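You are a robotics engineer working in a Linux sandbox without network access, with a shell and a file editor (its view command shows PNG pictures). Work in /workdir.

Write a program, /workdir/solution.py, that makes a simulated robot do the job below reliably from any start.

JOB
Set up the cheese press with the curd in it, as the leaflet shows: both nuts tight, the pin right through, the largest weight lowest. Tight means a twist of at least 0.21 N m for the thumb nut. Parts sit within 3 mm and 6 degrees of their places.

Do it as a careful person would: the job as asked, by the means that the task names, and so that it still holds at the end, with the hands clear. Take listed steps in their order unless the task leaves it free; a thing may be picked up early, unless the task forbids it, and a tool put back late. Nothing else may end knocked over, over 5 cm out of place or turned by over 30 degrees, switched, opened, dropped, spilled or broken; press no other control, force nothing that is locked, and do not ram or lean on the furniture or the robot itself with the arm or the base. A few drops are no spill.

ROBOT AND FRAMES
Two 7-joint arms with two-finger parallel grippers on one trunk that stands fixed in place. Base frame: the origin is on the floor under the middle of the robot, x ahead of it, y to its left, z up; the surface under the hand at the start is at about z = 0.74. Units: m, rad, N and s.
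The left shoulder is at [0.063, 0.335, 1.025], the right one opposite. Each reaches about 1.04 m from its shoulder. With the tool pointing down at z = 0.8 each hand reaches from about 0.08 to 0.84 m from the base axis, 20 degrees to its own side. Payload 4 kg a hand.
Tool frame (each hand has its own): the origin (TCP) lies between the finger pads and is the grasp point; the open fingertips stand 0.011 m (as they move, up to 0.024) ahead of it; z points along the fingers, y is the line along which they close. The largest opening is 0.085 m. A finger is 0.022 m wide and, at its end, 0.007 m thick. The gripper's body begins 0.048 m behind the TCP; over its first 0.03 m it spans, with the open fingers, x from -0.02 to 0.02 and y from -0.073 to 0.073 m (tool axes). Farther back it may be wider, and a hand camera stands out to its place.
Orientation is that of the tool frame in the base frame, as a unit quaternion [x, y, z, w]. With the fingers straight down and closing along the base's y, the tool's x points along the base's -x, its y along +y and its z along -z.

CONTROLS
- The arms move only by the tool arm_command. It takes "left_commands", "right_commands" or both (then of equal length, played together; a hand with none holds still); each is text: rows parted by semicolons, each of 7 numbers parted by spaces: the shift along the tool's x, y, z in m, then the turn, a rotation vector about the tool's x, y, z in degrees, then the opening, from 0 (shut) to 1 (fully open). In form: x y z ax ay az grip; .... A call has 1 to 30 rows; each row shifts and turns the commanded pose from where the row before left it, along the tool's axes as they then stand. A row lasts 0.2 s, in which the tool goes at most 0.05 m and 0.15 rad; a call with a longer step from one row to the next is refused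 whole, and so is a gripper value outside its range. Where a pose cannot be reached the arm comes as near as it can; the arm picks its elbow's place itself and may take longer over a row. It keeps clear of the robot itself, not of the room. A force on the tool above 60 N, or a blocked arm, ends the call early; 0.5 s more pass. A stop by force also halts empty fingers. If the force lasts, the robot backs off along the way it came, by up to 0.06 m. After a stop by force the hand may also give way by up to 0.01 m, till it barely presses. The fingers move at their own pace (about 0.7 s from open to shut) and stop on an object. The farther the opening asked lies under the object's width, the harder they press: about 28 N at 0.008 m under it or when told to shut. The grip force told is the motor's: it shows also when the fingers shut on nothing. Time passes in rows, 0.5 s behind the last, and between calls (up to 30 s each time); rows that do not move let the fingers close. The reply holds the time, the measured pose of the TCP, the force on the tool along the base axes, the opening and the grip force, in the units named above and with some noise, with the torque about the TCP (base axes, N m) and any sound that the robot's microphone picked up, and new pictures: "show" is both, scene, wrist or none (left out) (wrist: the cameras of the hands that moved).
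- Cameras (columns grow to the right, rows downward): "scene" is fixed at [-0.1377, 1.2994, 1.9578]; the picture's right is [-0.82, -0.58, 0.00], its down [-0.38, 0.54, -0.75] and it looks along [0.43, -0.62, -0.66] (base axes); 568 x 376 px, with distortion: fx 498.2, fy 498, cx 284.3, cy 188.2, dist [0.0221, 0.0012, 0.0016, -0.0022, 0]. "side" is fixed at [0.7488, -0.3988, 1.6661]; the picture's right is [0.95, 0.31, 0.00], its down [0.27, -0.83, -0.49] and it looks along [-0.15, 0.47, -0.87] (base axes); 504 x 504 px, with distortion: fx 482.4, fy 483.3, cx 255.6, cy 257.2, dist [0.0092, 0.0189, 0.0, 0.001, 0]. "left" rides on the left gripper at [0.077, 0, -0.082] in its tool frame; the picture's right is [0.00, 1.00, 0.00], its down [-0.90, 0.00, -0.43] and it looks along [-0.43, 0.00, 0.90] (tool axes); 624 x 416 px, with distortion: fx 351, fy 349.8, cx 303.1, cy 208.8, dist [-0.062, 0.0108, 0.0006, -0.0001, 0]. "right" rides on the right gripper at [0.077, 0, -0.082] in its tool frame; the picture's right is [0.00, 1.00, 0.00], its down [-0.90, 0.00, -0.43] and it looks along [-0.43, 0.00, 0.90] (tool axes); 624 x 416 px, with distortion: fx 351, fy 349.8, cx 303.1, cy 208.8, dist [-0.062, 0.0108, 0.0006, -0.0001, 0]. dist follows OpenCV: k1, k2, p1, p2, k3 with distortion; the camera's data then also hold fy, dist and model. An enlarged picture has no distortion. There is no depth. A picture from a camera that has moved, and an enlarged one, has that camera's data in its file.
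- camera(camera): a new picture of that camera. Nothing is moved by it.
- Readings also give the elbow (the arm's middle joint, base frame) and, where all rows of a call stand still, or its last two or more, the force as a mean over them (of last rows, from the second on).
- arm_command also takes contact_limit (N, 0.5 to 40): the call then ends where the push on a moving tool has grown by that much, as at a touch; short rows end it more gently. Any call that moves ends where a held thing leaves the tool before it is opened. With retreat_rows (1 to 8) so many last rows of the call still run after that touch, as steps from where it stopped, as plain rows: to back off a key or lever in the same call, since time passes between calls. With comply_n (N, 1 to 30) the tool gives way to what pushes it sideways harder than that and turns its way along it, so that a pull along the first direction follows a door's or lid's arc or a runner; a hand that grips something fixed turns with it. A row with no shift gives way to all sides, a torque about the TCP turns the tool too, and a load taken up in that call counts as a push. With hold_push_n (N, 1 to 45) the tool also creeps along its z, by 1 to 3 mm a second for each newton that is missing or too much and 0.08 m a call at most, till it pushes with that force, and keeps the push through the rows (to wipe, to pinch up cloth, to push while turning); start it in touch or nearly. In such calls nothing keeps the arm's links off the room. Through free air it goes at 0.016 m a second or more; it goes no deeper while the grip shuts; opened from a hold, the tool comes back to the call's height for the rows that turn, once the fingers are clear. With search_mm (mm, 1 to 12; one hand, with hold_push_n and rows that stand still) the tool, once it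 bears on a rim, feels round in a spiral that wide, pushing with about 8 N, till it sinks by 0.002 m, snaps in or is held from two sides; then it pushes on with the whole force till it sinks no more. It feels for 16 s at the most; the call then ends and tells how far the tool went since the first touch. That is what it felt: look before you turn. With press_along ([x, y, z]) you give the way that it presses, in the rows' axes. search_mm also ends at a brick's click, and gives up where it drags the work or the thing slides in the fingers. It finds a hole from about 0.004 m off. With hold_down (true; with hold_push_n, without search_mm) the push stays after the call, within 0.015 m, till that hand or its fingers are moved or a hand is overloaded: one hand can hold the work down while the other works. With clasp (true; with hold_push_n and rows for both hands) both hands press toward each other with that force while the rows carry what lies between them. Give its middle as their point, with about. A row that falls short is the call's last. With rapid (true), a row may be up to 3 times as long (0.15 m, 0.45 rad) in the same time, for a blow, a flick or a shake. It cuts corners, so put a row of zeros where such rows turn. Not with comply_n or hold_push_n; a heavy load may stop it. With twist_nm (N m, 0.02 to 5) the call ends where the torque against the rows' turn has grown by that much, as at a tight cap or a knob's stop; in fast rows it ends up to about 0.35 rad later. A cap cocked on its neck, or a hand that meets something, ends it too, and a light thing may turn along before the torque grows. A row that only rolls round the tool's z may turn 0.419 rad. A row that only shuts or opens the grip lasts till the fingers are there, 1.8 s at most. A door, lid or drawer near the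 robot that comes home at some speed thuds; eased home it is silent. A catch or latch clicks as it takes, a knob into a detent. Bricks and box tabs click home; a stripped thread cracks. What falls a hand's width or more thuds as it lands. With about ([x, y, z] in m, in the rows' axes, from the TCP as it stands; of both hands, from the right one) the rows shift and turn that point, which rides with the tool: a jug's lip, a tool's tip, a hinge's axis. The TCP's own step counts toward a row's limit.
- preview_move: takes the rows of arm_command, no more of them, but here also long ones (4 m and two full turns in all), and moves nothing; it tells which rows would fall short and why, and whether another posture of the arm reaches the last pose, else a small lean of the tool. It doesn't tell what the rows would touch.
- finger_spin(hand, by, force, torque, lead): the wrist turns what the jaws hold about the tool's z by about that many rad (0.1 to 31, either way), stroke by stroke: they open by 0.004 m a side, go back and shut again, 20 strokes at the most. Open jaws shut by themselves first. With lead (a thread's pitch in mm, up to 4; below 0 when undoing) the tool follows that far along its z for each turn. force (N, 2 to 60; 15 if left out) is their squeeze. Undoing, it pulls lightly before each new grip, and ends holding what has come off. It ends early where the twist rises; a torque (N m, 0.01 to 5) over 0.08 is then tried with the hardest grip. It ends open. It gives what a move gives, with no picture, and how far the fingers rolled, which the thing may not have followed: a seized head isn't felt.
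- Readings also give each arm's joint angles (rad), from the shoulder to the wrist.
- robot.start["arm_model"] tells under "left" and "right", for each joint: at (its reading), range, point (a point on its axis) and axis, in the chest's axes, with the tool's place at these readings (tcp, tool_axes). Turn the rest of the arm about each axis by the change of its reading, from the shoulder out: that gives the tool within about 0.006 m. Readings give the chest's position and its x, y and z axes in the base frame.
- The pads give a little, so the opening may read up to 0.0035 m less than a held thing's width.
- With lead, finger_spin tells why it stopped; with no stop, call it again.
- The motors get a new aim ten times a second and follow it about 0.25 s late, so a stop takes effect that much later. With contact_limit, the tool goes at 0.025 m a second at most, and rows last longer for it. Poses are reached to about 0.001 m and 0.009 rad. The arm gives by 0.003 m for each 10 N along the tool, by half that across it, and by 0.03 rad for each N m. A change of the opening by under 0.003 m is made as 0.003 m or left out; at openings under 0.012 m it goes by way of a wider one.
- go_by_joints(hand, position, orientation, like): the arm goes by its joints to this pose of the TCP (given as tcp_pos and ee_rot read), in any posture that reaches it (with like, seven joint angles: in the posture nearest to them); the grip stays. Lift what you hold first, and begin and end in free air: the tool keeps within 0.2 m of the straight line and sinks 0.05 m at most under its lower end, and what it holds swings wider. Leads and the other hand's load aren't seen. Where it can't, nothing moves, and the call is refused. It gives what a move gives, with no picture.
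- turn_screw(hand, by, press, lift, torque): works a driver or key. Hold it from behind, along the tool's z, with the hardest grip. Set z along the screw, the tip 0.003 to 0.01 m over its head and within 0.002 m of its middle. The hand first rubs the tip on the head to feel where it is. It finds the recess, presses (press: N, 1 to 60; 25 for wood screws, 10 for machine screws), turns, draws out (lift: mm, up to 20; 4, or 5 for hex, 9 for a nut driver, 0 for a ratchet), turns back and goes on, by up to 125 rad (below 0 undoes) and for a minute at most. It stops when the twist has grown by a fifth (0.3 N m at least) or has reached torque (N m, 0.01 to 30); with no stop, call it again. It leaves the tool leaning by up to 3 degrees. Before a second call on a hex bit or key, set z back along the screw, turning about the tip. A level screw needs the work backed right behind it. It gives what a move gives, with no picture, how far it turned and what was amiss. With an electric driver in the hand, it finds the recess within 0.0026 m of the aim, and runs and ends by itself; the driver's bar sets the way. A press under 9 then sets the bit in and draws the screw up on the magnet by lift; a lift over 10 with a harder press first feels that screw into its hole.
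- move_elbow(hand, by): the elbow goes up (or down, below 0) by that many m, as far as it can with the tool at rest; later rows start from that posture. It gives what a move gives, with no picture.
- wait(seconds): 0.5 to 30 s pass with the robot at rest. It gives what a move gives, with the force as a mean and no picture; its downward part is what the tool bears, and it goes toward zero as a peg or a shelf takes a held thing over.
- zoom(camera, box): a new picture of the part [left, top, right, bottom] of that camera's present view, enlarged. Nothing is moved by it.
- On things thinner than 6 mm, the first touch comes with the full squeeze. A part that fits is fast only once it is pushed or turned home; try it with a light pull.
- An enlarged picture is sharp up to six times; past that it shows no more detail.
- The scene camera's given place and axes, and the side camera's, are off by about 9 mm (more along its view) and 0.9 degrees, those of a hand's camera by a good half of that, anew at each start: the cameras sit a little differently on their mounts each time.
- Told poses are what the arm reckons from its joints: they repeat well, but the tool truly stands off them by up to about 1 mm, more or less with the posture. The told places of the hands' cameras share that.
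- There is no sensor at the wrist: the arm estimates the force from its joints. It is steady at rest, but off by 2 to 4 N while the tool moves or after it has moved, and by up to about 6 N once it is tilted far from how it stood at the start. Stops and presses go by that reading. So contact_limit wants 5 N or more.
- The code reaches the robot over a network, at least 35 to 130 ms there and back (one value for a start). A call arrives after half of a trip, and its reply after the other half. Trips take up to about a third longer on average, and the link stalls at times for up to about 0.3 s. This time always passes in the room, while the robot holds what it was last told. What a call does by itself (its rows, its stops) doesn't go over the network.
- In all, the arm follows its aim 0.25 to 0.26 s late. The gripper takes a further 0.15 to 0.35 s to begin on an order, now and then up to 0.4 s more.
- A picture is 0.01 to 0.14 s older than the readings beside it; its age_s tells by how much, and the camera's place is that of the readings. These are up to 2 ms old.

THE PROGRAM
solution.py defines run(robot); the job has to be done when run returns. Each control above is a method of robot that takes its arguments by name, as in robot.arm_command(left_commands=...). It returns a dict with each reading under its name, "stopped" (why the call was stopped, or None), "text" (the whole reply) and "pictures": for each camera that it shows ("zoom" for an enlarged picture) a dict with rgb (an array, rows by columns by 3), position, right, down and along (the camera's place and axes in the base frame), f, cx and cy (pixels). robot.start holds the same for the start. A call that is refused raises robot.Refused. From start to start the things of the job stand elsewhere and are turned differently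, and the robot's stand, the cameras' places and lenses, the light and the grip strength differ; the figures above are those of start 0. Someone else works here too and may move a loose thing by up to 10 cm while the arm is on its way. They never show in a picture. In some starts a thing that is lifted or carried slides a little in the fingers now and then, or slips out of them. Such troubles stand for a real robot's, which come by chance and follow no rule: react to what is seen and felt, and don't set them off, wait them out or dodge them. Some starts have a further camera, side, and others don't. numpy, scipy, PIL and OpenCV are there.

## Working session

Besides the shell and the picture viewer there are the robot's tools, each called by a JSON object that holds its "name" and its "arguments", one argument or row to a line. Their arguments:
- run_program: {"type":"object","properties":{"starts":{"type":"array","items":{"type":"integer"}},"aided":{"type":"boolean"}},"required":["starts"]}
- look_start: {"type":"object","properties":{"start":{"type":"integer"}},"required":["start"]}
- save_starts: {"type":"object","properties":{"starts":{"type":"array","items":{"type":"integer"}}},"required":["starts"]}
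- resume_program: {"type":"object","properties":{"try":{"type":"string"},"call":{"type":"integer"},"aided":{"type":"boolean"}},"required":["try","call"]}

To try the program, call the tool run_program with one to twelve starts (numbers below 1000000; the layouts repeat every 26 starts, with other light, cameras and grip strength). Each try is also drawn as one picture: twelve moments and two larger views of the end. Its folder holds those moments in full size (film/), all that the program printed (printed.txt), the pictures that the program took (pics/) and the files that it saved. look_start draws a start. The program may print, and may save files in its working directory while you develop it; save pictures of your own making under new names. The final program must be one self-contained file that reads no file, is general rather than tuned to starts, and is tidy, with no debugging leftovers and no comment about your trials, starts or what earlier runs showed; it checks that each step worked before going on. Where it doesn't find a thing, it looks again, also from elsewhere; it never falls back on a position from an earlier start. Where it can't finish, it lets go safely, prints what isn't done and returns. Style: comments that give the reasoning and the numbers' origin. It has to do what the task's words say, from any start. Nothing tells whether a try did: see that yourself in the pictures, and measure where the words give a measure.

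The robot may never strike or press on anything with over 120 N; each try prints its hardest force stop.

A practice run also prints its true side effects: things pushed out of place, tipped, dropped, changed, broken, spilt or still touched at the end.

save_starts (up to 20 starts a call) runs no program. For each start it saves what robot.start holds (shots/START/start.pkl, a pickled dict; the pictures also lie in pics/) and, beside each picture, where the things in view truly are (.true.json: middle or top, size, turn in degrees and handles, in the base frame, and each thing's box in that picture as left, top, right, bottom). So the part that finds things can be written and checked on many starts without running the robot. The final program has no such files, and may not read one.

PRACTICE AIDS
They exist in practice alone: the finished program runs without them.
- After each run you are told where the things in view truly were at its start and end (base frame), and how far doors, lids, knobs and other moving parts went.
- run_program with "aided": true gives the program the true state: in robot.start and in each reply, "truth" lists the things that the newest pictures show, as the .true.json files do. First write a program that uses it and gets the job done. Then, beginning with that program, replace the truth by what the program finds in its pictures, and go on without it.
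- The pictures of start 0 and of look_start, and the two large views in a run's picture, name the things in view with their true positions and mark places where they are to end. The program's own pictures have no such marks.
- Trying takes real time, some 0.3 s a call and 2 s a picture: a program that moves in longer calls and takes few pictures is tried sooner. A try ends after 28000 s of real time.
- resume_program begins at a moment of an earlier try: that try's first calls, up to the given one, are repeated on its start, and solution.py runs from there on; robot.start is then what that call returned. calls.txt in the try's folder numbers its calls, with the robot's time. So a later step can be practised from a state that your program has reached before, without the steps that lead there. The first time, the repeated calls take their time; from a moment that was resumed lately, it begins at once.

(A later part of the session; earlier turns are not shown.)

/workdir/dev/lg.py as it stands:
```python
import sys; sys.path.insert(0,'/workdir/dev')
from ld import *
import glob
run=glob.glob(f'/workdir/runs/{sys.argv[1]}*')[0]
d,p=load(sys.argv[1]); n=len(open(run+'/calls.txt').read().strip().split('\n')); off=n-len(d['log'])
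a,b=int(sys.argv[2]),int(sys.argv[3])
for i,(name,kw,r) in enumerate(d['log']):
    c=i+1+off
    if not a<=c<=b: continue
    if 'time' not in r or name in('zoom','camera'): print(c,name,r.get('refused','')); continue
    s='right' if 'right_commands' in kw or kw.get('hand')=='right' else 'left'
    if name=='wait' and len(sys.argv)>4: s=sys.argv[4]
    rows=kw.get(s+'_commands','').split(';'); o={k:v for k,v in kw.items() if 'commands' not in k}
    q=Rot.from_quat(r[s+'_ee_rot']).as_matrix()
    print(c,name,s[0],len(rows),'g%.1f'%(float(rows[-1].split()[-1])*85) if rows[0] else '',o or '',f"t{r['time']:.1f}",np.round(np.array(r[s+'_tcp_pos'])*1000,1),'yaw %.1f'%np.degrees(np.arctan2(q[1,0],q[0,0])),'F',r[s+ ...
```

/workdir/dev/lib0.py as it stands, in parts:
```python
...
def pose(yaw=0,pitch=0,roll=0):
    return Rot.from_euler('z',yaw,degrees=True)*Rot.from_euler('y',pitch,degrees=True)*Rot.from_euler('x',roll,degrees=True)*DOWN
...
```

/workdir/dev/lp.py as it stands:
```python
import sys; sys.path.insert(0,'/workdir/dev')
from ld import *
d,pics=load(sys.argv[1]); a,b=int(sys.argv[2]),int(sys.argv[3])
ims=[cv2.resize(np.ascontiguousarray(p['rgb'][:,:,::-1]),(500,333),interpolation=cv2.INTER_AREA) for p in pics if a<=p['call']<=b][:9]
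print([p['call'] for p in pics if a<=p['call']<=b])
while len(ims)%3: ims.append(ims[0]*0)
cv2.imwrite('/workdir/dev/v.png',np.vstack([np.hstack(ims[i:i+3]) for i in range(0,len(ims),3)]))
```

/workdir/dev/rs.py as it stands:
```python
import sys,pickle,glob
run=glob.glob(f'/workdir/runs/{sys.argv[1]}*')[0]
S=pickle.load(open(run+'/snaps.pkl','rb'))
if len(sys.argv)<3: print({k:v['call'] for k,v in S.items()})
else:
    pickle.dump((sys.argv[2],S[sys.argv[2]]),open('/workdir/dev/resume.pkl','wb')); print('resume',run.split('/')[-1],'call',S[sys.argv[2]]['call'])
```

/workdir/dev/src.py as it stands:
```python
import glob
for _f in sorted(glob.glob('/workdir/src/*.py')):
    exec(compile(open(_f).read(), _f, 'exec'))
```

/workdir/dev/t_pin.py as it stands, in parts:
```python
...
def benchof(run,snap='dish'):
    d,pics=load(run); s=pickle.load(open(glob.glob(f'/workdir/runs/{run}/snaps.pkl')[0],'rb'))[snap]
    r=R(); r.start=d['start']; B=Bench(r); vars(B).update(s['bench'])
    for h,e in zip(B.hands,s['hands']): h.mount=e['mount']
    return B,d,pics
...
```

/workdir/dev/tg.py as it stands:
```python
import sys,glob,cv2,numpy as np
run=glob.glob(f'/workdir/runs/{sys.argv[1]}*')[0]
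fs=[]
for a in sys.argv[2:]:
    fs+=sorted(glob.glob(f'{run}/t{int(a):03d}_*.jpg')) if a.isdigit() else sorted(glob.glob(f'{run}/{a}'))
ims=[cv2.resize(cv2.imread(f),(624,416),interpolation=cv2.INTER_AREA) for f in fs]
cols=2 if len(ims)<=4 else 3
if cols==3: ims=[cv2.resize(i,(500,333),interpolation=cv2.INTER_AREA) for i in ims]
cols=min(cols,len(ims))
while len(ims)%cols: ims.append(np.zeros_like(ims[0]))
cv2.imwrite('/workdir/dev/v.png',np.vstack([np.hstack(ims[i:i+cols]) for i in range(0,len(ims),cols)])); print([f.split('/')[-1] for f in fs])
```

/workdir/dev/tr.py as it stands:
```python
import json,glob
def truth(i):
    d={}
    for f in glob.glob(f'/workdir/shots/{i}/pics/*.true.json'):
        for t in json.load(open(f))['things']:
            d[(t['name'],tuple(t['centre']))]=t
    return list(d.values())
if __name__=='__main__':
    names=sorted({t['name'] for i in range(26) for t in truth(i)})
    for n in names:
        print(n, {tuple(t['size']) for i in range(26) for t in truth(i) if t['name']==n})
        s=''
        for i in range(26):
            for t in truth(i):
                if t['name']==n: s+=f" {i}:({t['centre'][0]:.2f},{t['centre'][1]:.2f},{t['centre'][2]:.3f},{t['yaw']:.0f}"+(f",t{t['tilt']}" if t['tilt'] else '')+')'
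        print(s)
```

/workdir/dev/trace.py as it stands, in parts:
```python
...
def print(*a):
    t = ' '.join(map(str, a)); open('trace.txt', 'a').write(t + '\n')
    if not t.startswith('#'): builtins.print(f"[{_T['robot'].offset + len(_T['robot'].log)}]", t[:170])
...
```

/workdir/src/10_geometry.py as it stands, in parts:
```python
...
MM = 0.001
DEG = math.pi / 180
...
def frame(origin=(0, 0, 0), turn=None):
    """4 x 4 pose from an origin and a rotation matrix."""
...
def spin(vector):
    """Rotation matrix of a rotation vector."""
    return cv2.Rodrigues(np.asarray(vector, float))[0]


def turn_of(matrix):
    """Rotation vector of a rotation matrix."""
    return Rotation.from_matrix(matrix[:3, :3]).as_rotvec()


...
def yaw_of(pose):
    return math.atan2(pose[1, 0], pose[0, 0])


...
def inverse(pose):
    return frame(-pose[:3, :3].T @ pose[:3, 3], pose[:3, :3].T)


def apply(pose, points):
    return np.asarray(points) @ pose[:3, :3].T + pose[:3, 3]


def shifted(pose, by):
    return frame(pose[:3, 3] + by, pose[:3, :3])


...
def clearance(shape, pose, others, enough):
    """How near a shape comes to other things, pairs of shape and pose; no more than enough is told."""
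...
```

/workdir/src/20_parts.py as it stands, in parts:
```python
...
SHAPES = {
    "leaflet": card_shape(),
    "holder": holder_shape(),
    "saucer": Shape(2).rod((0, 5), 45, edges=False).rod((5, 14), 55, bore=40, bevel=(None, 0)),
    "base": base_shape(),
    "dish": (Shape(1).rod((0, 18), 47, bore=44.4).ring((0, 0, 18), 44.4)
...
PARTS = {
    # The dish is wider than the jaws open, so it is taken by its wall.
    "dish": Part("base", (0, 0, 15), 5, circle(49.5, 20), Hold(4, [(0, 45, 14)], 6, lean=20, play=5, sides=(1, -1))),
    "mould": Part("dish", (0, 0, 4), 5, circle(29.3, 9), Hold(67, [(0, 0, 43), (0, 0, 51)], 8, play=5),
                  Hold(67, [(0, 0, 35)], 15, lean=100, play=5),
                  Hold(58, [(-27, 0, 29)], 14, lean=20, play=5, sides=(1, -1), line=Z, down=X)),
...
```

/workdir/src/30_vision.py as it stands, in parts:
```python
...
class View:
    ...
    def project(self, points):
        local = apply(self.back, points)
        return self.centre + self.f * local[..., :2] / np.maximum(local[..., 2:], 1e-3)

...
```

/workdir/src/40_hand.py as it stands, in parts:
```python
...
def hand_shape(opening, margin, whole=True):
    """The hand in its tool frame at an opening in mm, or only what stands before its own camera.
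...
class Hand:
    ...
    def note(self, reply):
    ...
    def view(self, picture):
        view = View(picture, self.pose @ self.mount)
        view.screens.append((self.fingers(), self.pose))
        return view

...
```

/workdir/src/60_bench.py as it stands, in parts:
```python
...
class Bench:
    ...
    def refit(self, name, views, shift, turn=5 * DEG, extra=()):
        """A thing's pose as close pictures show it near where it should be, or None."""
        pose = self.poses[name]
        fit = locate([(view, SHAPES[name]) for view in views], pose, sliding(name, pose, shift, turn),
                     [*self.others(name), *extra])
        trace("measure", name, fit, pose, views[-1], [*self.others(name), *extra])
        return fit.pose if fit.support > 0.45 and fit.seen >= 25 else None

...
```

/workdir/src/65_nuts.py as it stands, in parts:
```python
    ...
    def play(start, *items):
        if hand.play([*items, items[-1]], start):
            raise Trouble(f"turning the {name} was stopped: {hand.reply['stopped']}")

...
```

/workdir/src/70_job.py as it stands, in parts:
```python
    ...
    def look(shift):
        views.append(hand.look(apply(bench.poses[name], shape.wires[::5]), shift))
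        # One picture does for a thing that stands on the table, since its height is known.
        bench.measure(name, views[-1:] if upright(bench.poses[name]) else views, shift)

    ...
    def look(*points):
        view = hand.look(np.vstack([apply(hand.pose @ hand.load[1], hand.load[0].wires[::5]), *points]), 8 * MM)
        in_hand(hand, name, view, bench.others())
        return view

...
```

```bash
cd /workdir; cp -r src /tmp/src_bak4; python dev/rs.py 043_start20; python dev/rs.py 043_start20 "pin+"; cat > dev/x_exp.py <<'E'
def experiment(bench, name):
    hand = bench.hands[0]; hand.opening = 3 * MM
    seat = bench.seat('pin'); way = seat[:3, 2]; start = hand.pose.copy()
    pts = apply(bench.poses['rail'], np.array([(x, y, 65) for x in (-137, -100) for y in (-45, 16)]) * MM)
    last = start
    for d in (0, 10, 14, 16, 18, 20, 22, 24, 26):
        goal = shifted(start, d * MM * way)
        hand.play([goal, goal, goal], last); last = goal
        v = hand.look(pts, 8 * MM)
        r = bench.refit('rail', [v], 6 * MM, 3 * DEG)
        a = bench.refit('arm', [v], 6 * MM, 3 * DEG)
        B = bench.poses['rail']; f = lambda p, n, q: None if p is None else np.round((apply(p, q) - apply(bench.poses[n], q)) @ B[:3, :3] / MM, 1)
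        print('d', d - 4, 'F', np.round(hand.force @ B[:3, :3], 1), 'T', hand.torque, 'off', np.round((hand.pose - goal)[:3, 3] @ B[:3, :3] / MM, 1), 'rail', f(r, 'rail', np.array([-.117, 0, .053])), 'arm', f(a, 'arm', np.zeros(3)))
    return True
E
dev/b
```

```text
{'dish': 25, 'mould': 48, 'curd': 66, 'follower': 85, 'rail': 106, 'first nut': 124, 'first nut+': 214, 'first nut++': 354, 'first nut+++': 416, 'second nut': 447, 'plunger': 556, 'arm': 575, 'pin': 594, 'pin+': 611, 'pin++': 656, 'pin+++': 716, 'pin++++': 782, 'pin+++++': 806, 'pin++++++': 872, 'pin+++++++': 908}
resume 043_start20 call 611
1961 solution.py
```

{"name": "resume_program", "arguments": {
  "try": "043_start20",
  "call": 645
}}

```text
start 20: the program ran to its end; ended at 1467 s after 18 calls; force stops 0; side effects: curd pin is still touched; picture: runs/044_start20/film.png
truly, at the start (base frame, m): cheese press base middle [0.738, 0.076, 0.812], turned -85.0 degrees; whey dish middle [0.517, 0.484, 0.749], turned -53.0 degrees; cheese mould middle [0.654, 0.524, 0.769], turned -15.0 degrees; round of curd middle [0.752, 0.342, 0.766], turned -89.0 degrees; wooden follower middle [0.648, 0.364, 0.754], turned -176.0 degrees; head rail middle [0.5, 0.024, 0.772], turned 77.0 degrees; press plunger middle [0.658, -0.212, 0.771], turned 153.0 degrees; press arm middle [0.605, 0.05, 0.769], turned -92.0 degrees; pivot pin middle [0.733, -0.247, 0.747], turned -129.0 degrees; large iron weight middle [0.662, -0.325, 0.746], turned 170.0 degrees; middle iron weight middle [0.61, -0.147, 0.746], turned 99.0 degrees; small iron weight middle [0.569, -0.251, 0.746], turned -81.0 degrees; thumb nut middle [0.568, 0.325, 0.747], turned 7.0 degrees; thumb nut middle [0.527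, -0.156, 0.747], turned -42.0 degrees; pin holder middle [0.764, -0.19, 0.753], turned -72.0 degrees
truly, at the end (base frame, m): cheese press base middle [0.709, 0.068, 0.812], turned -87.0 degrees; whey dish middle [0.707, 0.088, 0.764], turned -109.0 degrees; cheese mould middle [0.707, 0.087, 0.788], turned -59.0 degrees; round of curd middle [0.706, 0.085, 0.785], turned -108.0 degrees; wooden follower middle [0.706, 0.087, 0.82], turned 158.0 degrees; head rail middle [0.707, 0.115, 0.887], turned -87.0 degrees; press plunger middle [0.708, 0.088, 0.865], turned 170.0 degrees; press arm middle [0.71, 0.067, 0.925], turned -87.0 degrees; pivot pin middle [0.674, 0.202, 0.908], turned -86.0 degrees; large iron weight middle [0.662, -0.325, 0.746], turned 170.0 degrees; middle iron weight middle [0.61, -0.147, 0.746], turned 99.0 degrees; small iron weight middle [0.569, -0.251, 0.746], turned -81.0 degrees; thumb nut middle [0.705, 0.152, 0.876], turned -27.0 degrees; thumb nut middle [0.711, 0.024, 0.876], turned -53.0 degrees; curd saucer middle [0.752, 0.342, 0.747], turned -89.0 degrees; leaflet middle [0.958, 0.194, 0.873], turned -89.0 degrees
[613] d -4 F [ 1.4 -0.9  0.2] T [0.22 0.19 0.16] off [ 0.   0.  -0.2] rail [ 1.2 -0.2  0. ] arm [-4.  -0.4  0. ]
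[615] d 6 F [-1.2  0.2 -0.5] T [-0.15  0.12 -0.14] off [-0.6 -0.5 -0.4] rail [ 1.1 -0.4  0. ] arm [ 4.8 -0.4  0. ]
[617] d 10 F [ 2.1 -2.2 -2.2] T [ 0.46 -0.25 -0.01] off [-0.2  0.1 -0.6] rail [ 1.  -0.1  0. ] arm [4.8 0.1 0. ]
[619] d 12 F [ 1.3 -1.5 -2.5] T [ 0.33 -0.06  0.03] off [-0.5 -0.1 -0.3] rail [0.9 1.  0. ] arm [4.6 1.6 0. ]
[621] d 14 F [ 0.1 -1.2 -1.8] T [0.17 0.16 0.07] off [-0.4 -0.4 -0.5] rail [0.6 2.6 0. ] arm [4.4 3.2 0. ]
[623] d 16 F [-1.1 -1.1  0. ] T [-0.03 -0.07  0.04] off [-0.4 -0.1 -0.5] rail [0.1 4.5 0. ] arm [3.9 5.1 0. ]
[625] d 18 F [ 0.9 -0.6 -0.6] T [ 0.18 -0.11  0.15] off [-0.4  0.5 -0.3] rail [0.2 4.9 0. ] arm [2.2 5.5 0. ]
[627] d 20 F [-0.  -0.2 -0.9] T [-0.04 -0.03  0.01] off [-0.6 -0.  -0.5] rail [0.1 4.5 0. ] arm [1.3 5.2 0. ]
[629] d 22 F [ 0.7 -1.  -1.5] T [ 0.15 -0.12  0.01] off [-0.3  0.2 -0.6] rail [0.2 4.5 0. ] arm [1.4 5.3 0. ]
```

```bash
cd /workdir; ls runs/044_start20 | head -40; python dev/tg.py 044_start20 't002*' 't004*' 't008*' 't018*'
```

```text
calls.txt
film
film.png
log.pkl
pics
printed.txt
solution.py
t001_613_measure_rail.jpg
t002_613_measure_arm.jpg
t003_615_measure_rail.jpg
t004_615_measure_arm.jpg
t005_617_measure_rail.jpg
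t006_617_measure_arm.jpg
t007_619_measure_rail.jpg
t008_619_measure_arm.jpg
t009_621_measure_rail.jpg
t010_621_measure_arm.jpg
t011_623_measure_rail.jpg
t012_623_measure_arm.jpg
t013_625_measure_rail.jpg
t014_625_measure_arm.jpg
t015_627_measure_rail.jpg
t016_627_measure_arm.jpg
t017_629_measure_rail.jpg
t018_629_measure_arm.jpg
trace.txt
['t002_613_measure_arm.jpg', 't004_615_measure_arm.jpg', 't008_619_measure_arm.jpg', 't018_629_measure_arm.jpg']
```

View /workdir/dev/v.png

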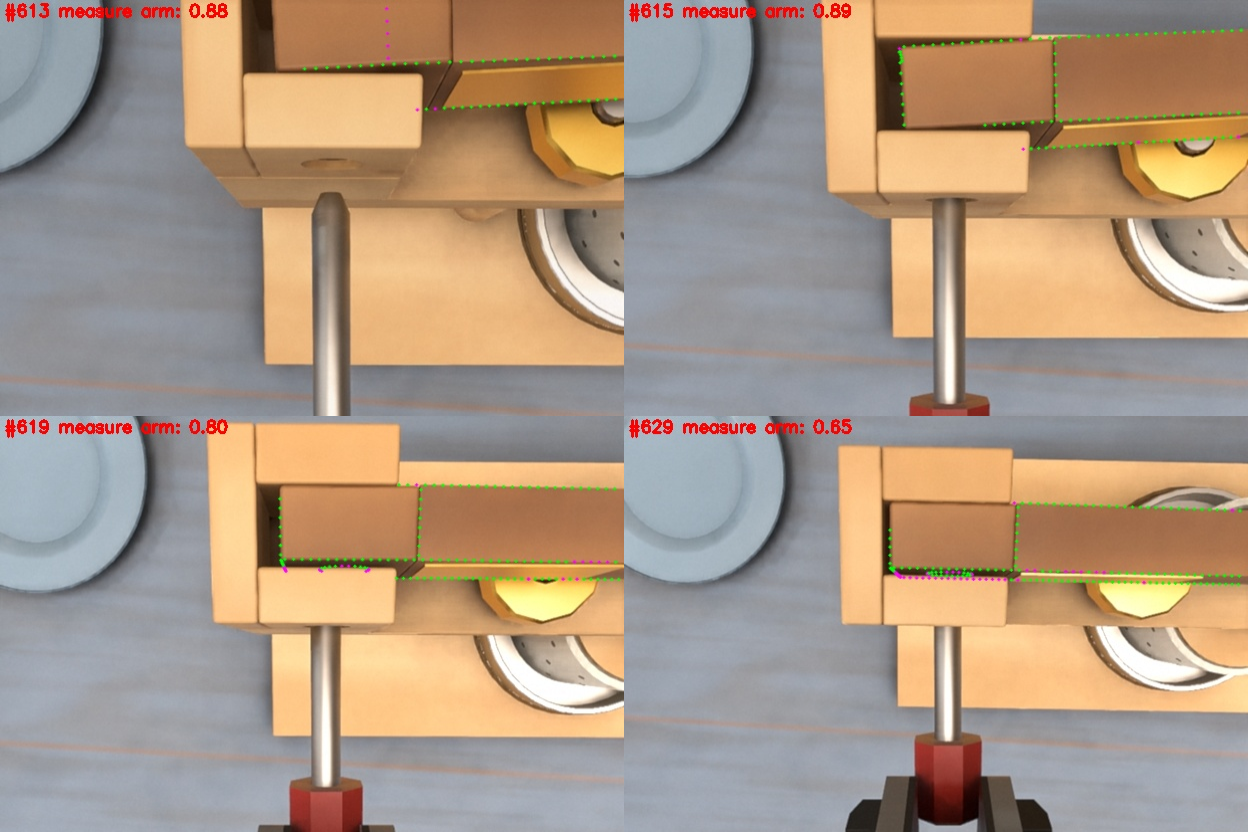

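```bash
cd /workdir; python dev/tg.py 043_start20 't*_594_measure*' 't*_591_held*' 't*_641_measure*'
```

```text
['t131_594_measure_rail.jpg', 't132_594_measure_arm.jpg', 't130_591_held_arm.jpg', 't147_641_measure_rail.jpg']
```

View /workdir/dev/v.png

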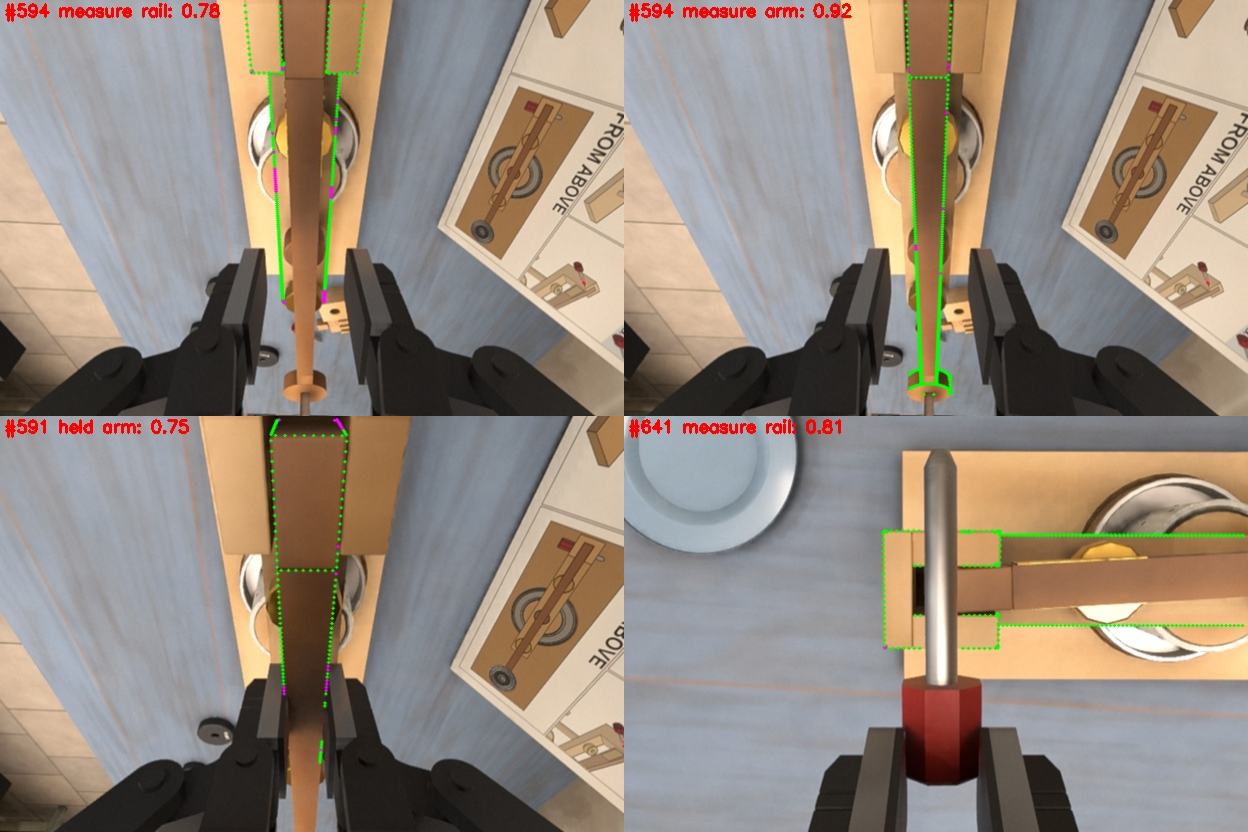

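```bash
cd /workdir; cat dev/ld.py; python dev/lg.py 043_start20 590 642 | cut -c1-210; python dev/lp.py 043_start20 595 618
```

```text
import pickle, numpy as np, cv2
from scipy.spatial.transform import Rotation as Rot
def load(run):
    import glob
    d=pickle.load(open(glob.glob(f'/workdir/runs/{run}*/log.pkl')[0],'rb'))
    pics=[]; last=d['start']
    for i,(name,kw,r) in enumerate(d['log']):
        if 'left_tcp_pos' in r: last=r
        for c,p in (r.get('pictures') or {}).items():
            p=dict(p); p['rgb']=cv2.imdecode(p['rgb'],1); p['hand']=kw.get('camera',c); p['kind']=c; p['call']=i+1; p['read']=last; p['kw']=kw
            pics.append(p)
    return d,pics
590 arm_command l 23 g0.0 {'contact_limit': 7} t1305.0 [703.5 136.2 923.5] yaw 93.5 F [0.2, -0.7, 2.3] T [-0.15, 0.06, 0.09] w12.0 26.7  
591 zoom 
592 arm_command l 1 g28.0  t1306.5 [703.3 136.4 922.4] yaw 93.6 F [-0.2, -2.0, 0.6] T [0.21, -0.01, 0.01] w28.1 0.0  
593 arm_command l 5 g28.0  t1308.1 [703.5 136.7 966.7] yaw 93.6 F [-0.3, -0.5, -0.4] T [0.23, 0.01, -0.01] w28.1 0.0  
594 zoom 
595 arm_command l 17 g28.0  t1312.4 [ 439.   539.8 1053.8] yaw 22.8 F [-2.6, -1.7, 1.2] T [0.29, -0.17, -0.04] w28.1 0.1  
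596 arm_command r 15 g40.0  t1316.0 [ 681.6 -304.2  855. ] yaw 0.2 F [0.8, -0.7, 1.4] T [0.06, 0.04, 0.27] w40.4 0.0  
597 zoom 
598 arm_command r 5 g40.0  t1317.8 [ 647.2 -247.9  845.8] yaw 1.1 F [1.6, 0.2, 1.7] T [0.08, 0.36, 0.29] w40.8 0.2  
599 zoom 
600 arm_command r 5 g40.0  t1319.6 [ 679.8 -190.7  854.6] yaw 0.4 F [1.1, -1.8, -0.3] T [0.15, 0.16, 0.29] w40.4 0.1  
601 zoom 
602 arm_command r 17 g40.0  t1342.1 [ 441.  -541.  1055.5] yaw -23.0 F [3.3, -0.7, 1.0] T [0.21, 0.6, 0.0] w40.8 0.2  
603 arm_command l 1 g27.0  t1342.8 [ 439.2  539.3 1053.8] yaw 22.8 F [-0.2, -3.1, -1.3] T [0.41, 0.11, 0.06] w28.1 0.0  
604 arm_command l 28 g27.0  t1349.1 [ 689.4 -210.7  812.8] yaw -38.4 F [0.3, -0.1, -0.3] T [0.07, 0.19, 0.08] w28.1 0.1  
605 zoom 
606 arm_command l 13 g27.0  t1352.6 [ 657.9  -10.8 1021.2] yaw -0.1 F [-1.7, -1.5, 0.2] T [0.28, 0.01, -0.14] w28.1 0.0  
607 zoom 
608 arm_command l 7 g27.0  t1354.8 [ 583.9   85.8 1010.8] yaw 0.3 F [0.0, -1.9, -1.5] T [0.4, 0.08, 0.1] w28.1 0.0  
609 zoom 
610 arm_command l 7 g27.0  t1356.8 [ 658.3  182.2 1020.9] yaw -0.0 F [-0.2, -0.2, 0.5] T [0.14, 0.06, -0.06] w28.1 0.0  
611 zoom 
612 arm_command l 16 g27.0  t1361.7 [ 441.   541.1 1054.9] yaw 22.8 F [-0.4, -2.1, -0.1] T [0.56, 0.05, 0.03] w28.1 0.1  
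613 arm_command r 12 g40.0  t1364.7 [ 680.1 -349.  1009.5] yaw 1.0 F [1.8, -0.9, 2.9] T [-0.04, 0.43, 0.29] w40.4 0.0  
614 zoom 
615 arm_command r 7 g40.0  t1366.7 [ 600.7 -246.3  998.7] yaw 0.6 F [0.2, -2.2, 2.2] T [0.28, 0.27, 0.4] w40.4 0.1  
616 zoom 
617 arm_command r 7 g40.0  t1368.8 [ 680.2 -144.2 1008.7] yaw 0.5 F [0.9, -2.4, 1.2] T [0.33, 0.15, 0.09] w40.8 0.1  
618 zoom 
619 arm_command r 9 g40.0  t1380.9 [ 617.1 -261.7  854.5] yaw 0.9 F [2.6, -1.9, 1.5] T [0.29, 0.44, 0.16] w40.4 0.1  
620 zoom 
621 arm_command r 5 g40.0  t1382.7 [ 583.2 -204.9  845.2] yaw 0.8 F [1.7, -0.6, 3.0] T [0.03, 0.44, 0.34] w40.4 0.0  
622 zoom 
623 arm_command r 5 g40.0  t1384.6 [ 617.3 -146.8  855. ] yaw 0.6 F [1.6, -1.4, 1.5] T [0.11, 0.23, 0.23] w40.4 0.1  
624 zoom 
625 arm_command r 7 g40.0  t1403.9 [ 616.5 -261.9  856.1] yaw 0.6 F [1.3, 0.0, 1.5] T [0.06, 0.34, 0.11] w40.4 0.0  
626 zoom 
627 arm_command r 5 g40.0  t1405.7 [ 583.4 -205.2  845.4] yaw 0.8 F [1.8, -0.8, 0.8] T [0.1, 0.4, 0.35] w40.4 0.1  
628 zoom 
629 arm_command r 5 g40.0  t1407.6 [ 616.  -148.5  855.4] yaw 0.8 F [0.9, -3.1, 0.8] T [0.43, 0.14, 0.33] w40.4 0.0  
630 zoom 
631 arm_command r 17 g40.0  t1427.8 [ 438.8 -539.3 1054.9] yaw -23.1 F [2.7, -1.1, 0.6] T [0.15, 0.45, 0.11] w40.8 0.0  
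632 arm_command l 1 g27.0  t1428.6 [ 440.6  540.5 1054.8] yaw 22.8 F [-0.1, -1.3, -1.2] T [0.27, 0.2, -0.15] w28.1 0.1  
633 arm_command l 26 g27.0  t1434.4 [ 637.3 -181.4  822.8] yaw -36.0 F [0.4, -1.4, 0.4] T [0.15, 0.11, 0.12] w28.1 0.2  
634 zoom 
635 arm_command l 4 g27.0  t1436.2 [ 641.1 -184.3  789.3] yaw -35.9 F [-0.8, -1.5, -0.3] T [0.24, 0.06, 0.04] w28.1 0.1  
636 zoom 
637 arm_command l 8 g27.0 {'contact_limit': 7} t1438.7 [ 641.2 -185.3  769.9] yaw -35.9 F [1.3, -0.7, 0.2] T [0.18, 0.31, 0.05] w28.1 0.1  
638 arm_command l 1 g3.0  t1439.8 [ 641.1 -185.4  770.1] yaw -35.9 F [1.2, -0.8, 0.2] T [0.16, 0.31, 0.05] w14.9 26.9  
639 arm_command l 5 g3.0  t1441.4 [ 641.  -186.1  794.9] yaw -35.9 F [2.7, -1.2, -3.5] T [0.2, 0.19, -0.18] w14.9 26.2  
640 arm_command l 21 g3.0  t1446.8 [662.3 204.8 996.7] yaw 3.5 F [-0.5, 1.1, 0.1] T [0.08, 0.19, -0.3] w14.9 27.4  
641 zoom 
642 arm_command l 7 g3.0  t1449.3 [606.  197.8 930.6] yaw 3.1 F [0.1, 0.1, -0.2] T [0.09, 0.14, 0.18] w14.9 27.3  
[597, 599, 601, 605, 607, 609, 611, 614, 616, 618]
```

View /workdir/dev/v.png

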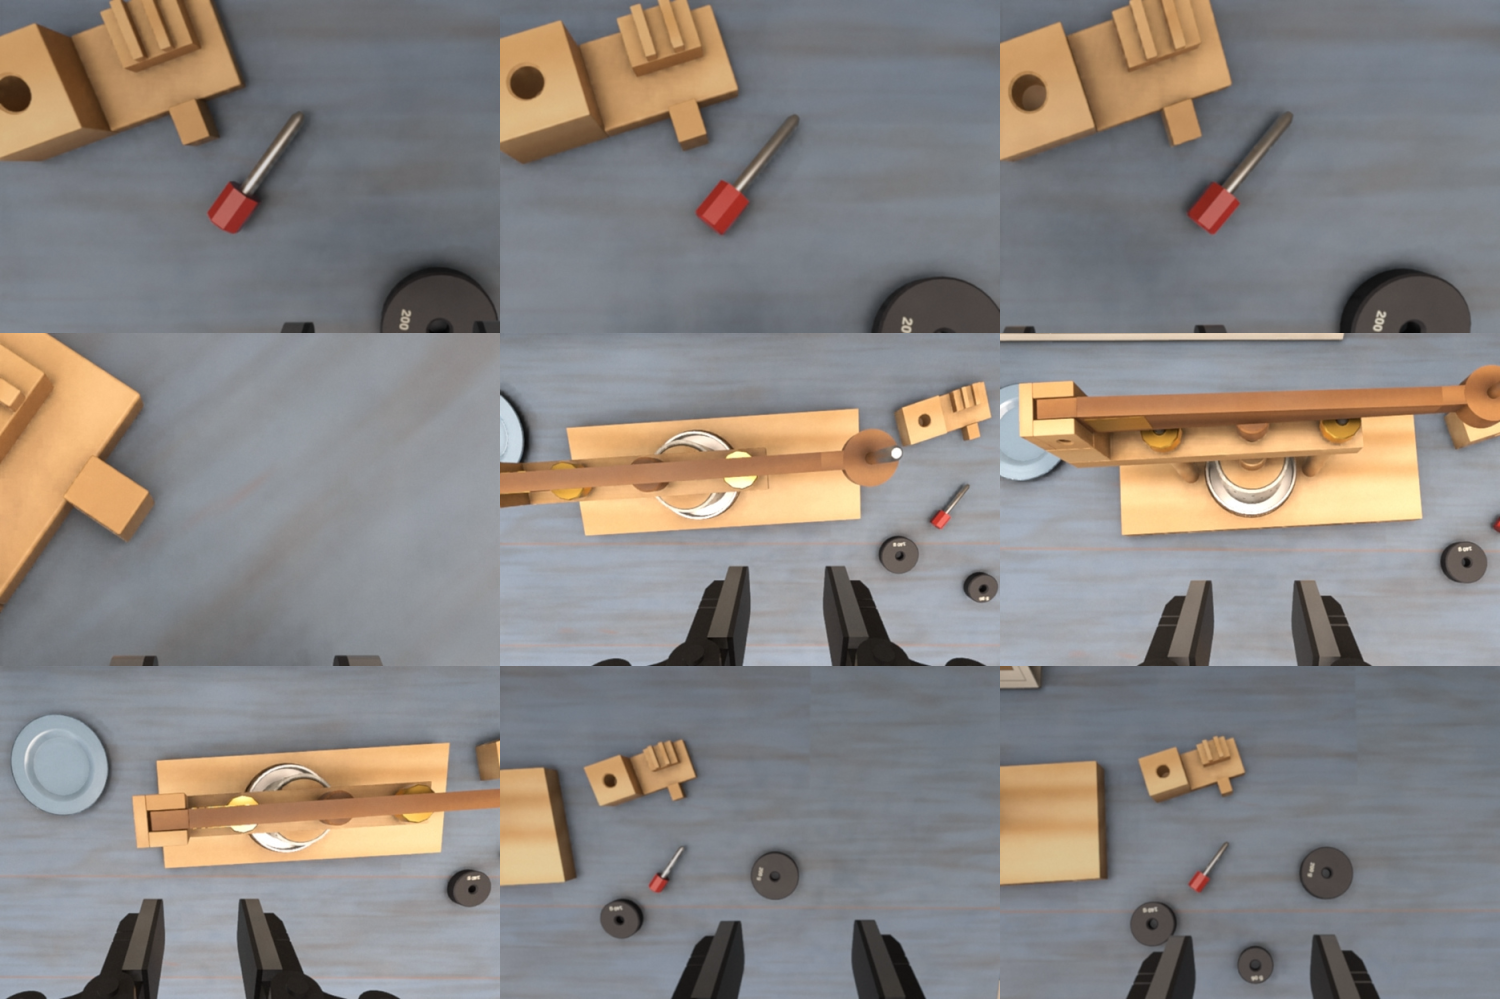

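```bash
cd /workdir; cat dev/geo.py | head -40; cat > dev/t_arm.py <<'E'
exec(open('/workdir/dev/t_pin.py').read().split("if __name__")[0])
B,d,pics=benchof('043_start20','pin')
def vw(p):
    h=[h for h in B.hands if h.side==p['hand']][0]; h.note(p['read']); return h.view(p)
ims=[]
for c in (594,607,609,611,641,643):
    p=[p for p in pics if p['call']==c][0]; v=vw(p)
    r=B.refit('rail',[v],6*MM,3*DEG); a=B.refit('arm',[v],6*MM,4*DEG)
    if r is None or a is None: print(c,r is None,a is None); continue
    e=inverse(r@PARTS['arm'].seat)@a; print(c,np.round(e[:3,3]*1000,1),round(yaw_of(e)/DEG,1))
    px=v.project(apply(r,np.array([[-.115,0,.065]])))[0]; s=v.f*0.03/np.linalg.norm(v.eye-apply(r,[-.115,0,.065]))
    M=np.array([[200/s,0,250-px[0]*200/s],[0,200/s,200-px[1]*200/s]]); ims.append(cv2.warpAffine(v.rgb[:,:,::-1].copy(),M,(500,400),flags=cv2.INTER_CUBIC))
while len(ims)%3: ims.append(ims[0]*0)
cv2.imwrite('/workdir/dev/v.png',np.vstack([np.hstack(ims[i:i+3]) for i in range(0,len(ims),3)]))
E
python dev/t_arm.py
```

```text
import sys; sys.path.insert(0,'/workdir/dev')
from ld import *
exec(open('/workdir/dev/src.py').read())
from tr import truth
np.set_printoptions(precision=2,suppress=True,linewidth=200)
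NOM=frame([0.0768,0,-0.0809],spin(-25.535*DEG*Y)@np.array([[0,-1,0],[1,0,0],[0,0,1.]]))
def told(p):
    R=np.c_[p['right'],p['down'],p['along']]; u,_,vt=np.linalg.svd(R); R=u@vt@NOM[:3,:3].T
    return frame(p['read'][p['hand']+'_tcp_pos'],Rotation.from_quat(p['read'][p['hand']+'_ee_rot']).as_matrix())
def mount(q): return NOM@frame(np.array(q[:3])*MM,spin(np.array(q[3:])*DEG))
def mkview(p,q):
    if 'view' not in p: p['view']=View(p,np.eye(4)); p['tool']=told(p)
    v=p['view']; v.pose=p['tool']@mount(q); v.back=inverse(v.pose); v.eye=v.pose[:3,3]
    return v
def draw(v,items,sc=1):
    im=cv2.resize(v.rgb[:,:,::-1],None,fx=sc,fy=sc,interpolation=cv2.INTER_CUBIC)
    for sh,pose,*o in items:
        _,px,an=outline(v,sh,pose,*o)
        if not len(px): continue
        off,far,_=matches(v,px,an)
        for (x,y),f,o in zip(px,far,off):
            cv2.circle(im,(int(((x+.5)*sc-.5)*16),int(((y+.5)*sc-.5)*16)),14,(0,255,0) if f<3 and abs(o)<1 else (255,0,255),-1,cv2.LINE_AA,4)
    return im
def grid(ims,cols,name='/workdir/dev/v.png',sc=1):
    H,W=int(ims[0].shape[0]*sc),int(ims[0].shape[1]*sc)
    a=[cv2.resize(i,(W,H),interpolation=cv2.INTER_AREA) for i in ims]
    while len(a)%cols: a.append(np.zeros_like(a[0]))
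    cv2.imwrite(name,np.vstack([np.hstack(a[i:i+cols]) for i in range(0,len(a),cols)]))
def triang(vs,pxs):
    A=np.zeros((3,3));b=np.zeros(3)
    for v,px in zip(vs,pxs):
        d=unit(v.pose[:3,:3]@np.r_[(px-v.centre)/v.f,1]); M=np.eye(3)-np.outer(d,d); A+=M;b+=M@v.eye
    return np.linalg.solve(A,b)
def onplane(v,px,o,n):
    d=v.pose[:3,:3]@np.r_[(np.array(px)-v.centre)/v.f,1]; return v.eye+d*((o-v.eye)@n)/(d@n)

def mountof(d,pics,h):
    class R:
        start=d['start']
        def __init__(s): s.z=[p for p in pics if p['hand']==h][:2]
594 [0.8 0.  0. ] 0.3
607 [ 1.9 -0.1  0. ] 0.3
609 [ 2.1 -0.2  0. ] 0.3
611 [ 2.  -0.5  0. ] 0.4
641 [2.9 0.2 0. ] 2.9
643 False True
```

View /workdir/dev/v.png

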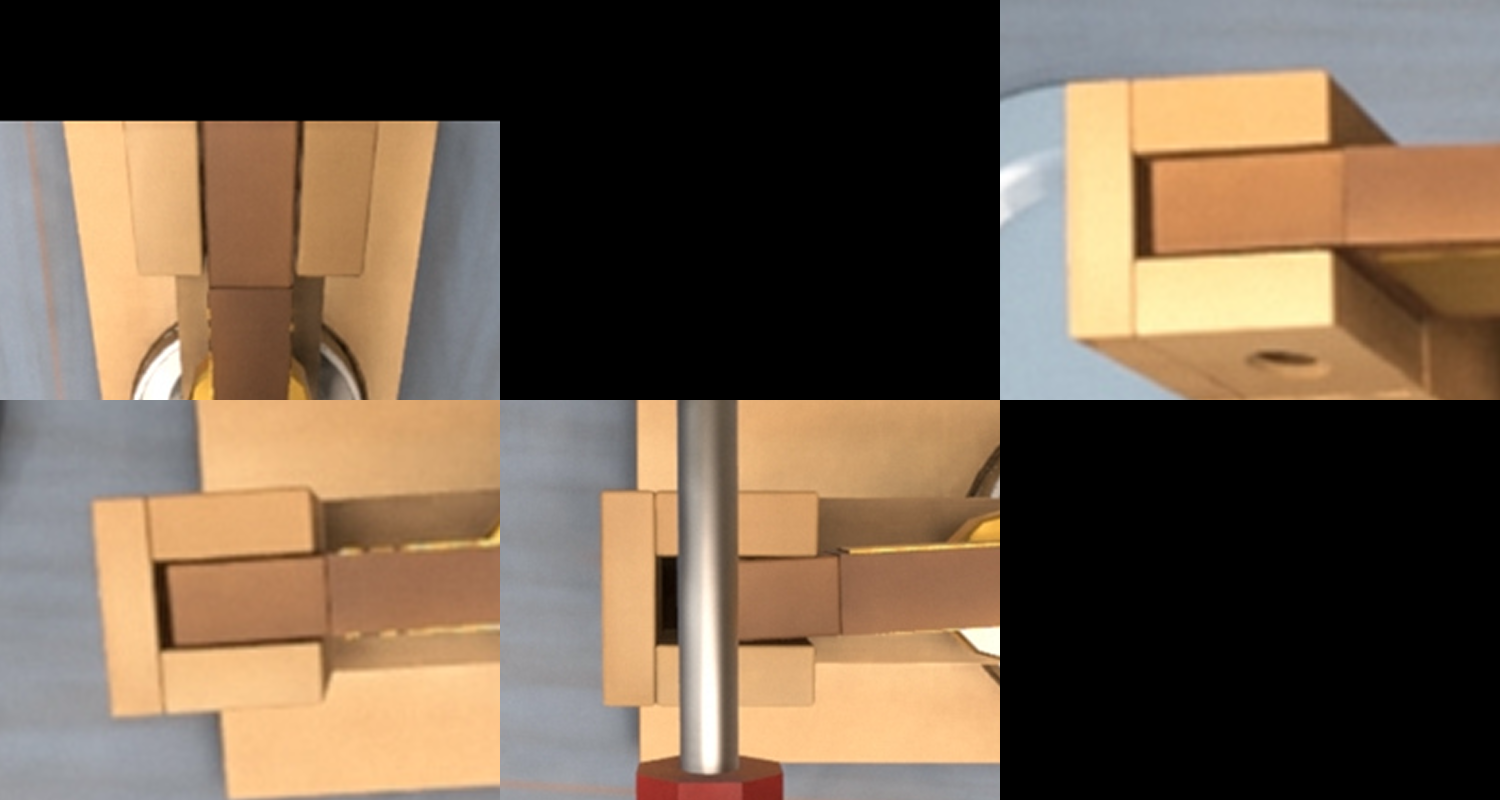

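```bash
cd /workdir; cat > dev/t_arm2.py <<'E'
exec(open('/workdir/dev/t_pin.py').read().split("if __name__")[0])
B,d,pics=benchof('043_start20','pin')
print('peg',apply(B.poses['arm'],[.2675,0,.058]))
last=None
for i,(name,kw,r) in enumerate(d['log']):
    c=i+1
    if name=='arm_command' and 594<c<=642:
        s='right' if 'right_commands' in kw else 'left'
        P=frame(last[s+'_tcp_pos'],Rotation.from_quat(last[s+'_ee_rot']).as_matrix()); Ps=[P]
        for row in kw[s+'_commands'].split(';'):
            v=np.array(row.split(),float); P=P@frame(v[:3],spin(v[3:6]*DEG)); Ps.append(P)
        h=[h for h in B.hands if h.side==s][0]
        o=[];wr=[]
        for a,b in zip(Ps,Ps[1:]):
            cl=[]
            for k in range(4):
                Q=a@frame((inverse(a)@b)[:3,3]*k/4,spin(turn_of(inverse(a)@b)*k/4))
                cl.append(clearance(hand_shape(28,0),Q,[(SHAPES['arm'],B.poses['arm'])],.09))
            o.append(int(min(cl)*1000))
        if min(o)<80:
            k=int(np.argmin(o)); print(c,s,o,'at',Ps[k][:3,3]*1000)
            if c in (633,640): print([tuple(int(x) for x in p[:3,3]*1000) for p in Ps])
    if 'left_tcp_pos' in r: last=r
E
python dev/t_arm2.py; ls runs/043_start20/film
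```

```text
peg [ 0.72 -0.06  0.95]
595 left [26, 32, 34, 40, 52, 75, 90, 90, 90, 90, 90, 90, 90, 90, 90, 90, 90] at [703.5 136.7 966.7]
600 right [90, 90, 57, 48, 48] at [ 680.48 -190.65  855.31]
602 right [49, 50, 82, 90, 90, 90, 90, 90, 90, 90, 90, 90, 90, 90, 90, 90, 90] at [ 679.8 -190.7  854.6]
604 left [90, 90, 90, 90, 90, 90, 90, 90, 90, 90, 90, 90, 90, 90, 90, 83, 71, 61, 52, 43, 28, 19, 19, 27, 32, 40, 48, 48] at [646.05 -86.11 902.22]
606 left [47, 38, 29, 30, 30, 21, 18, 18, 19, 39, 58, 65, 65] at [ 675.61 -122.07  945.13]
608 left [66, 66, 89, 90, 90, 90, 90] at [ 657.9  -10.8 1021.2]
617 right [90, 90, 90, 90, 73, 66, 66] at [ 679.93 -144.13 1009.18]
619 right [66, 66, 85, 89, 90, 90, 90, 90, 90] at [ 680.2 -144.2 1008.7]
623 right [90, 90, 76, 66, 66] at [ 616.62 -147.71  854.99]
625 right [66, 66, 85, 90, 90, 90, 90] at [ 617.3 -146.8  855. ]
629 right [90, 90, 77, 67, 67] at [ 616.33 -148.57  855.64]
631 right [67, 70, 90, 90, 90, 90, 90, 90, 90, 90, 90, 90, 90, 90, 90, 90, 90] at [ 616.  -148.5  855.4]
633 left [90, 90, 90, 90, 90, 90, 90, 90, 90, 90, 90, 90, 90, 90, 90, 90, 90, 78, 58, 40, 39, 40, 35, 39, 57, 57] at [ 619.91 -119.11  855.5 ]
[(440, 540, 1054), (440, 540, 1054), (449, 509, 1054), (457, 477, 1044), (466, 446, 1034), (474, 414, 1024), (483, 383, 1014), (491, 352, 1004), (500, 320, 995), (508, 289, 985), (517, 257, 975), (525, 226, 965), (534, 194, 955), (543, 163, 945), (551, 132, 935), (560, 100, 925), (568, 69, 915), (577, 37, 905), (585, 6, 895), (594, -24, 885), (602, -56, 875), (611, -87, 865), (619, -119, 855), (628, -150, 845), (636, -181, 835), (636, -181, 825), (636, -181, 825)]
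635 left [56, 56, 57, 57] at [ 637.3 -181.4  822.8]
637 left [57, 57, 58, 58, 59, 60, 61, 62] at [ 641.1 -184.3  789.3]
638 left [62] at [ 641.2 -185.3  769.9]
639 left [60, 59, 58, 57, 57] at [ 641.1  -185.4   788.85]
640 left [58, 43, 28, 23, 20, 18, 19, 23, 24, 33, 42, 40, 38, 38, 38, 37, 35, 36, 36, 36, 56] at [ 645.52 -100.55  846.27]
[(641, -186, 794), (641, -186, 794), (642, -161, 802), (643, -137, 802), (644, -112, 815), (645, -100, 846), (646, -88, 876), (647, -63, 878), (648, -39, 878), (649, -27, 917), (650, -15, 956), (651, 9, 960), (652, 33, 960), (653, 58, 960), (655, 82, 965), (656, 107, 966), (657, 131, 966), (659, 156, 970), (660, 180, 973), (661, 204, 973), (661, 204, 995), (661, 204, 995)]
642 left [43, 39, 45, 52, 64, 70, 70] at [662.3  204.8  976.78]
00_0s.png
01_87s.png
02_144s.png
03_230s.png
04_370s.png
05_582s.png
06_894s.png
07_1115s.png
08_1381s.png
09_1719s.png
10_2127s.png
11_2654s.png
```

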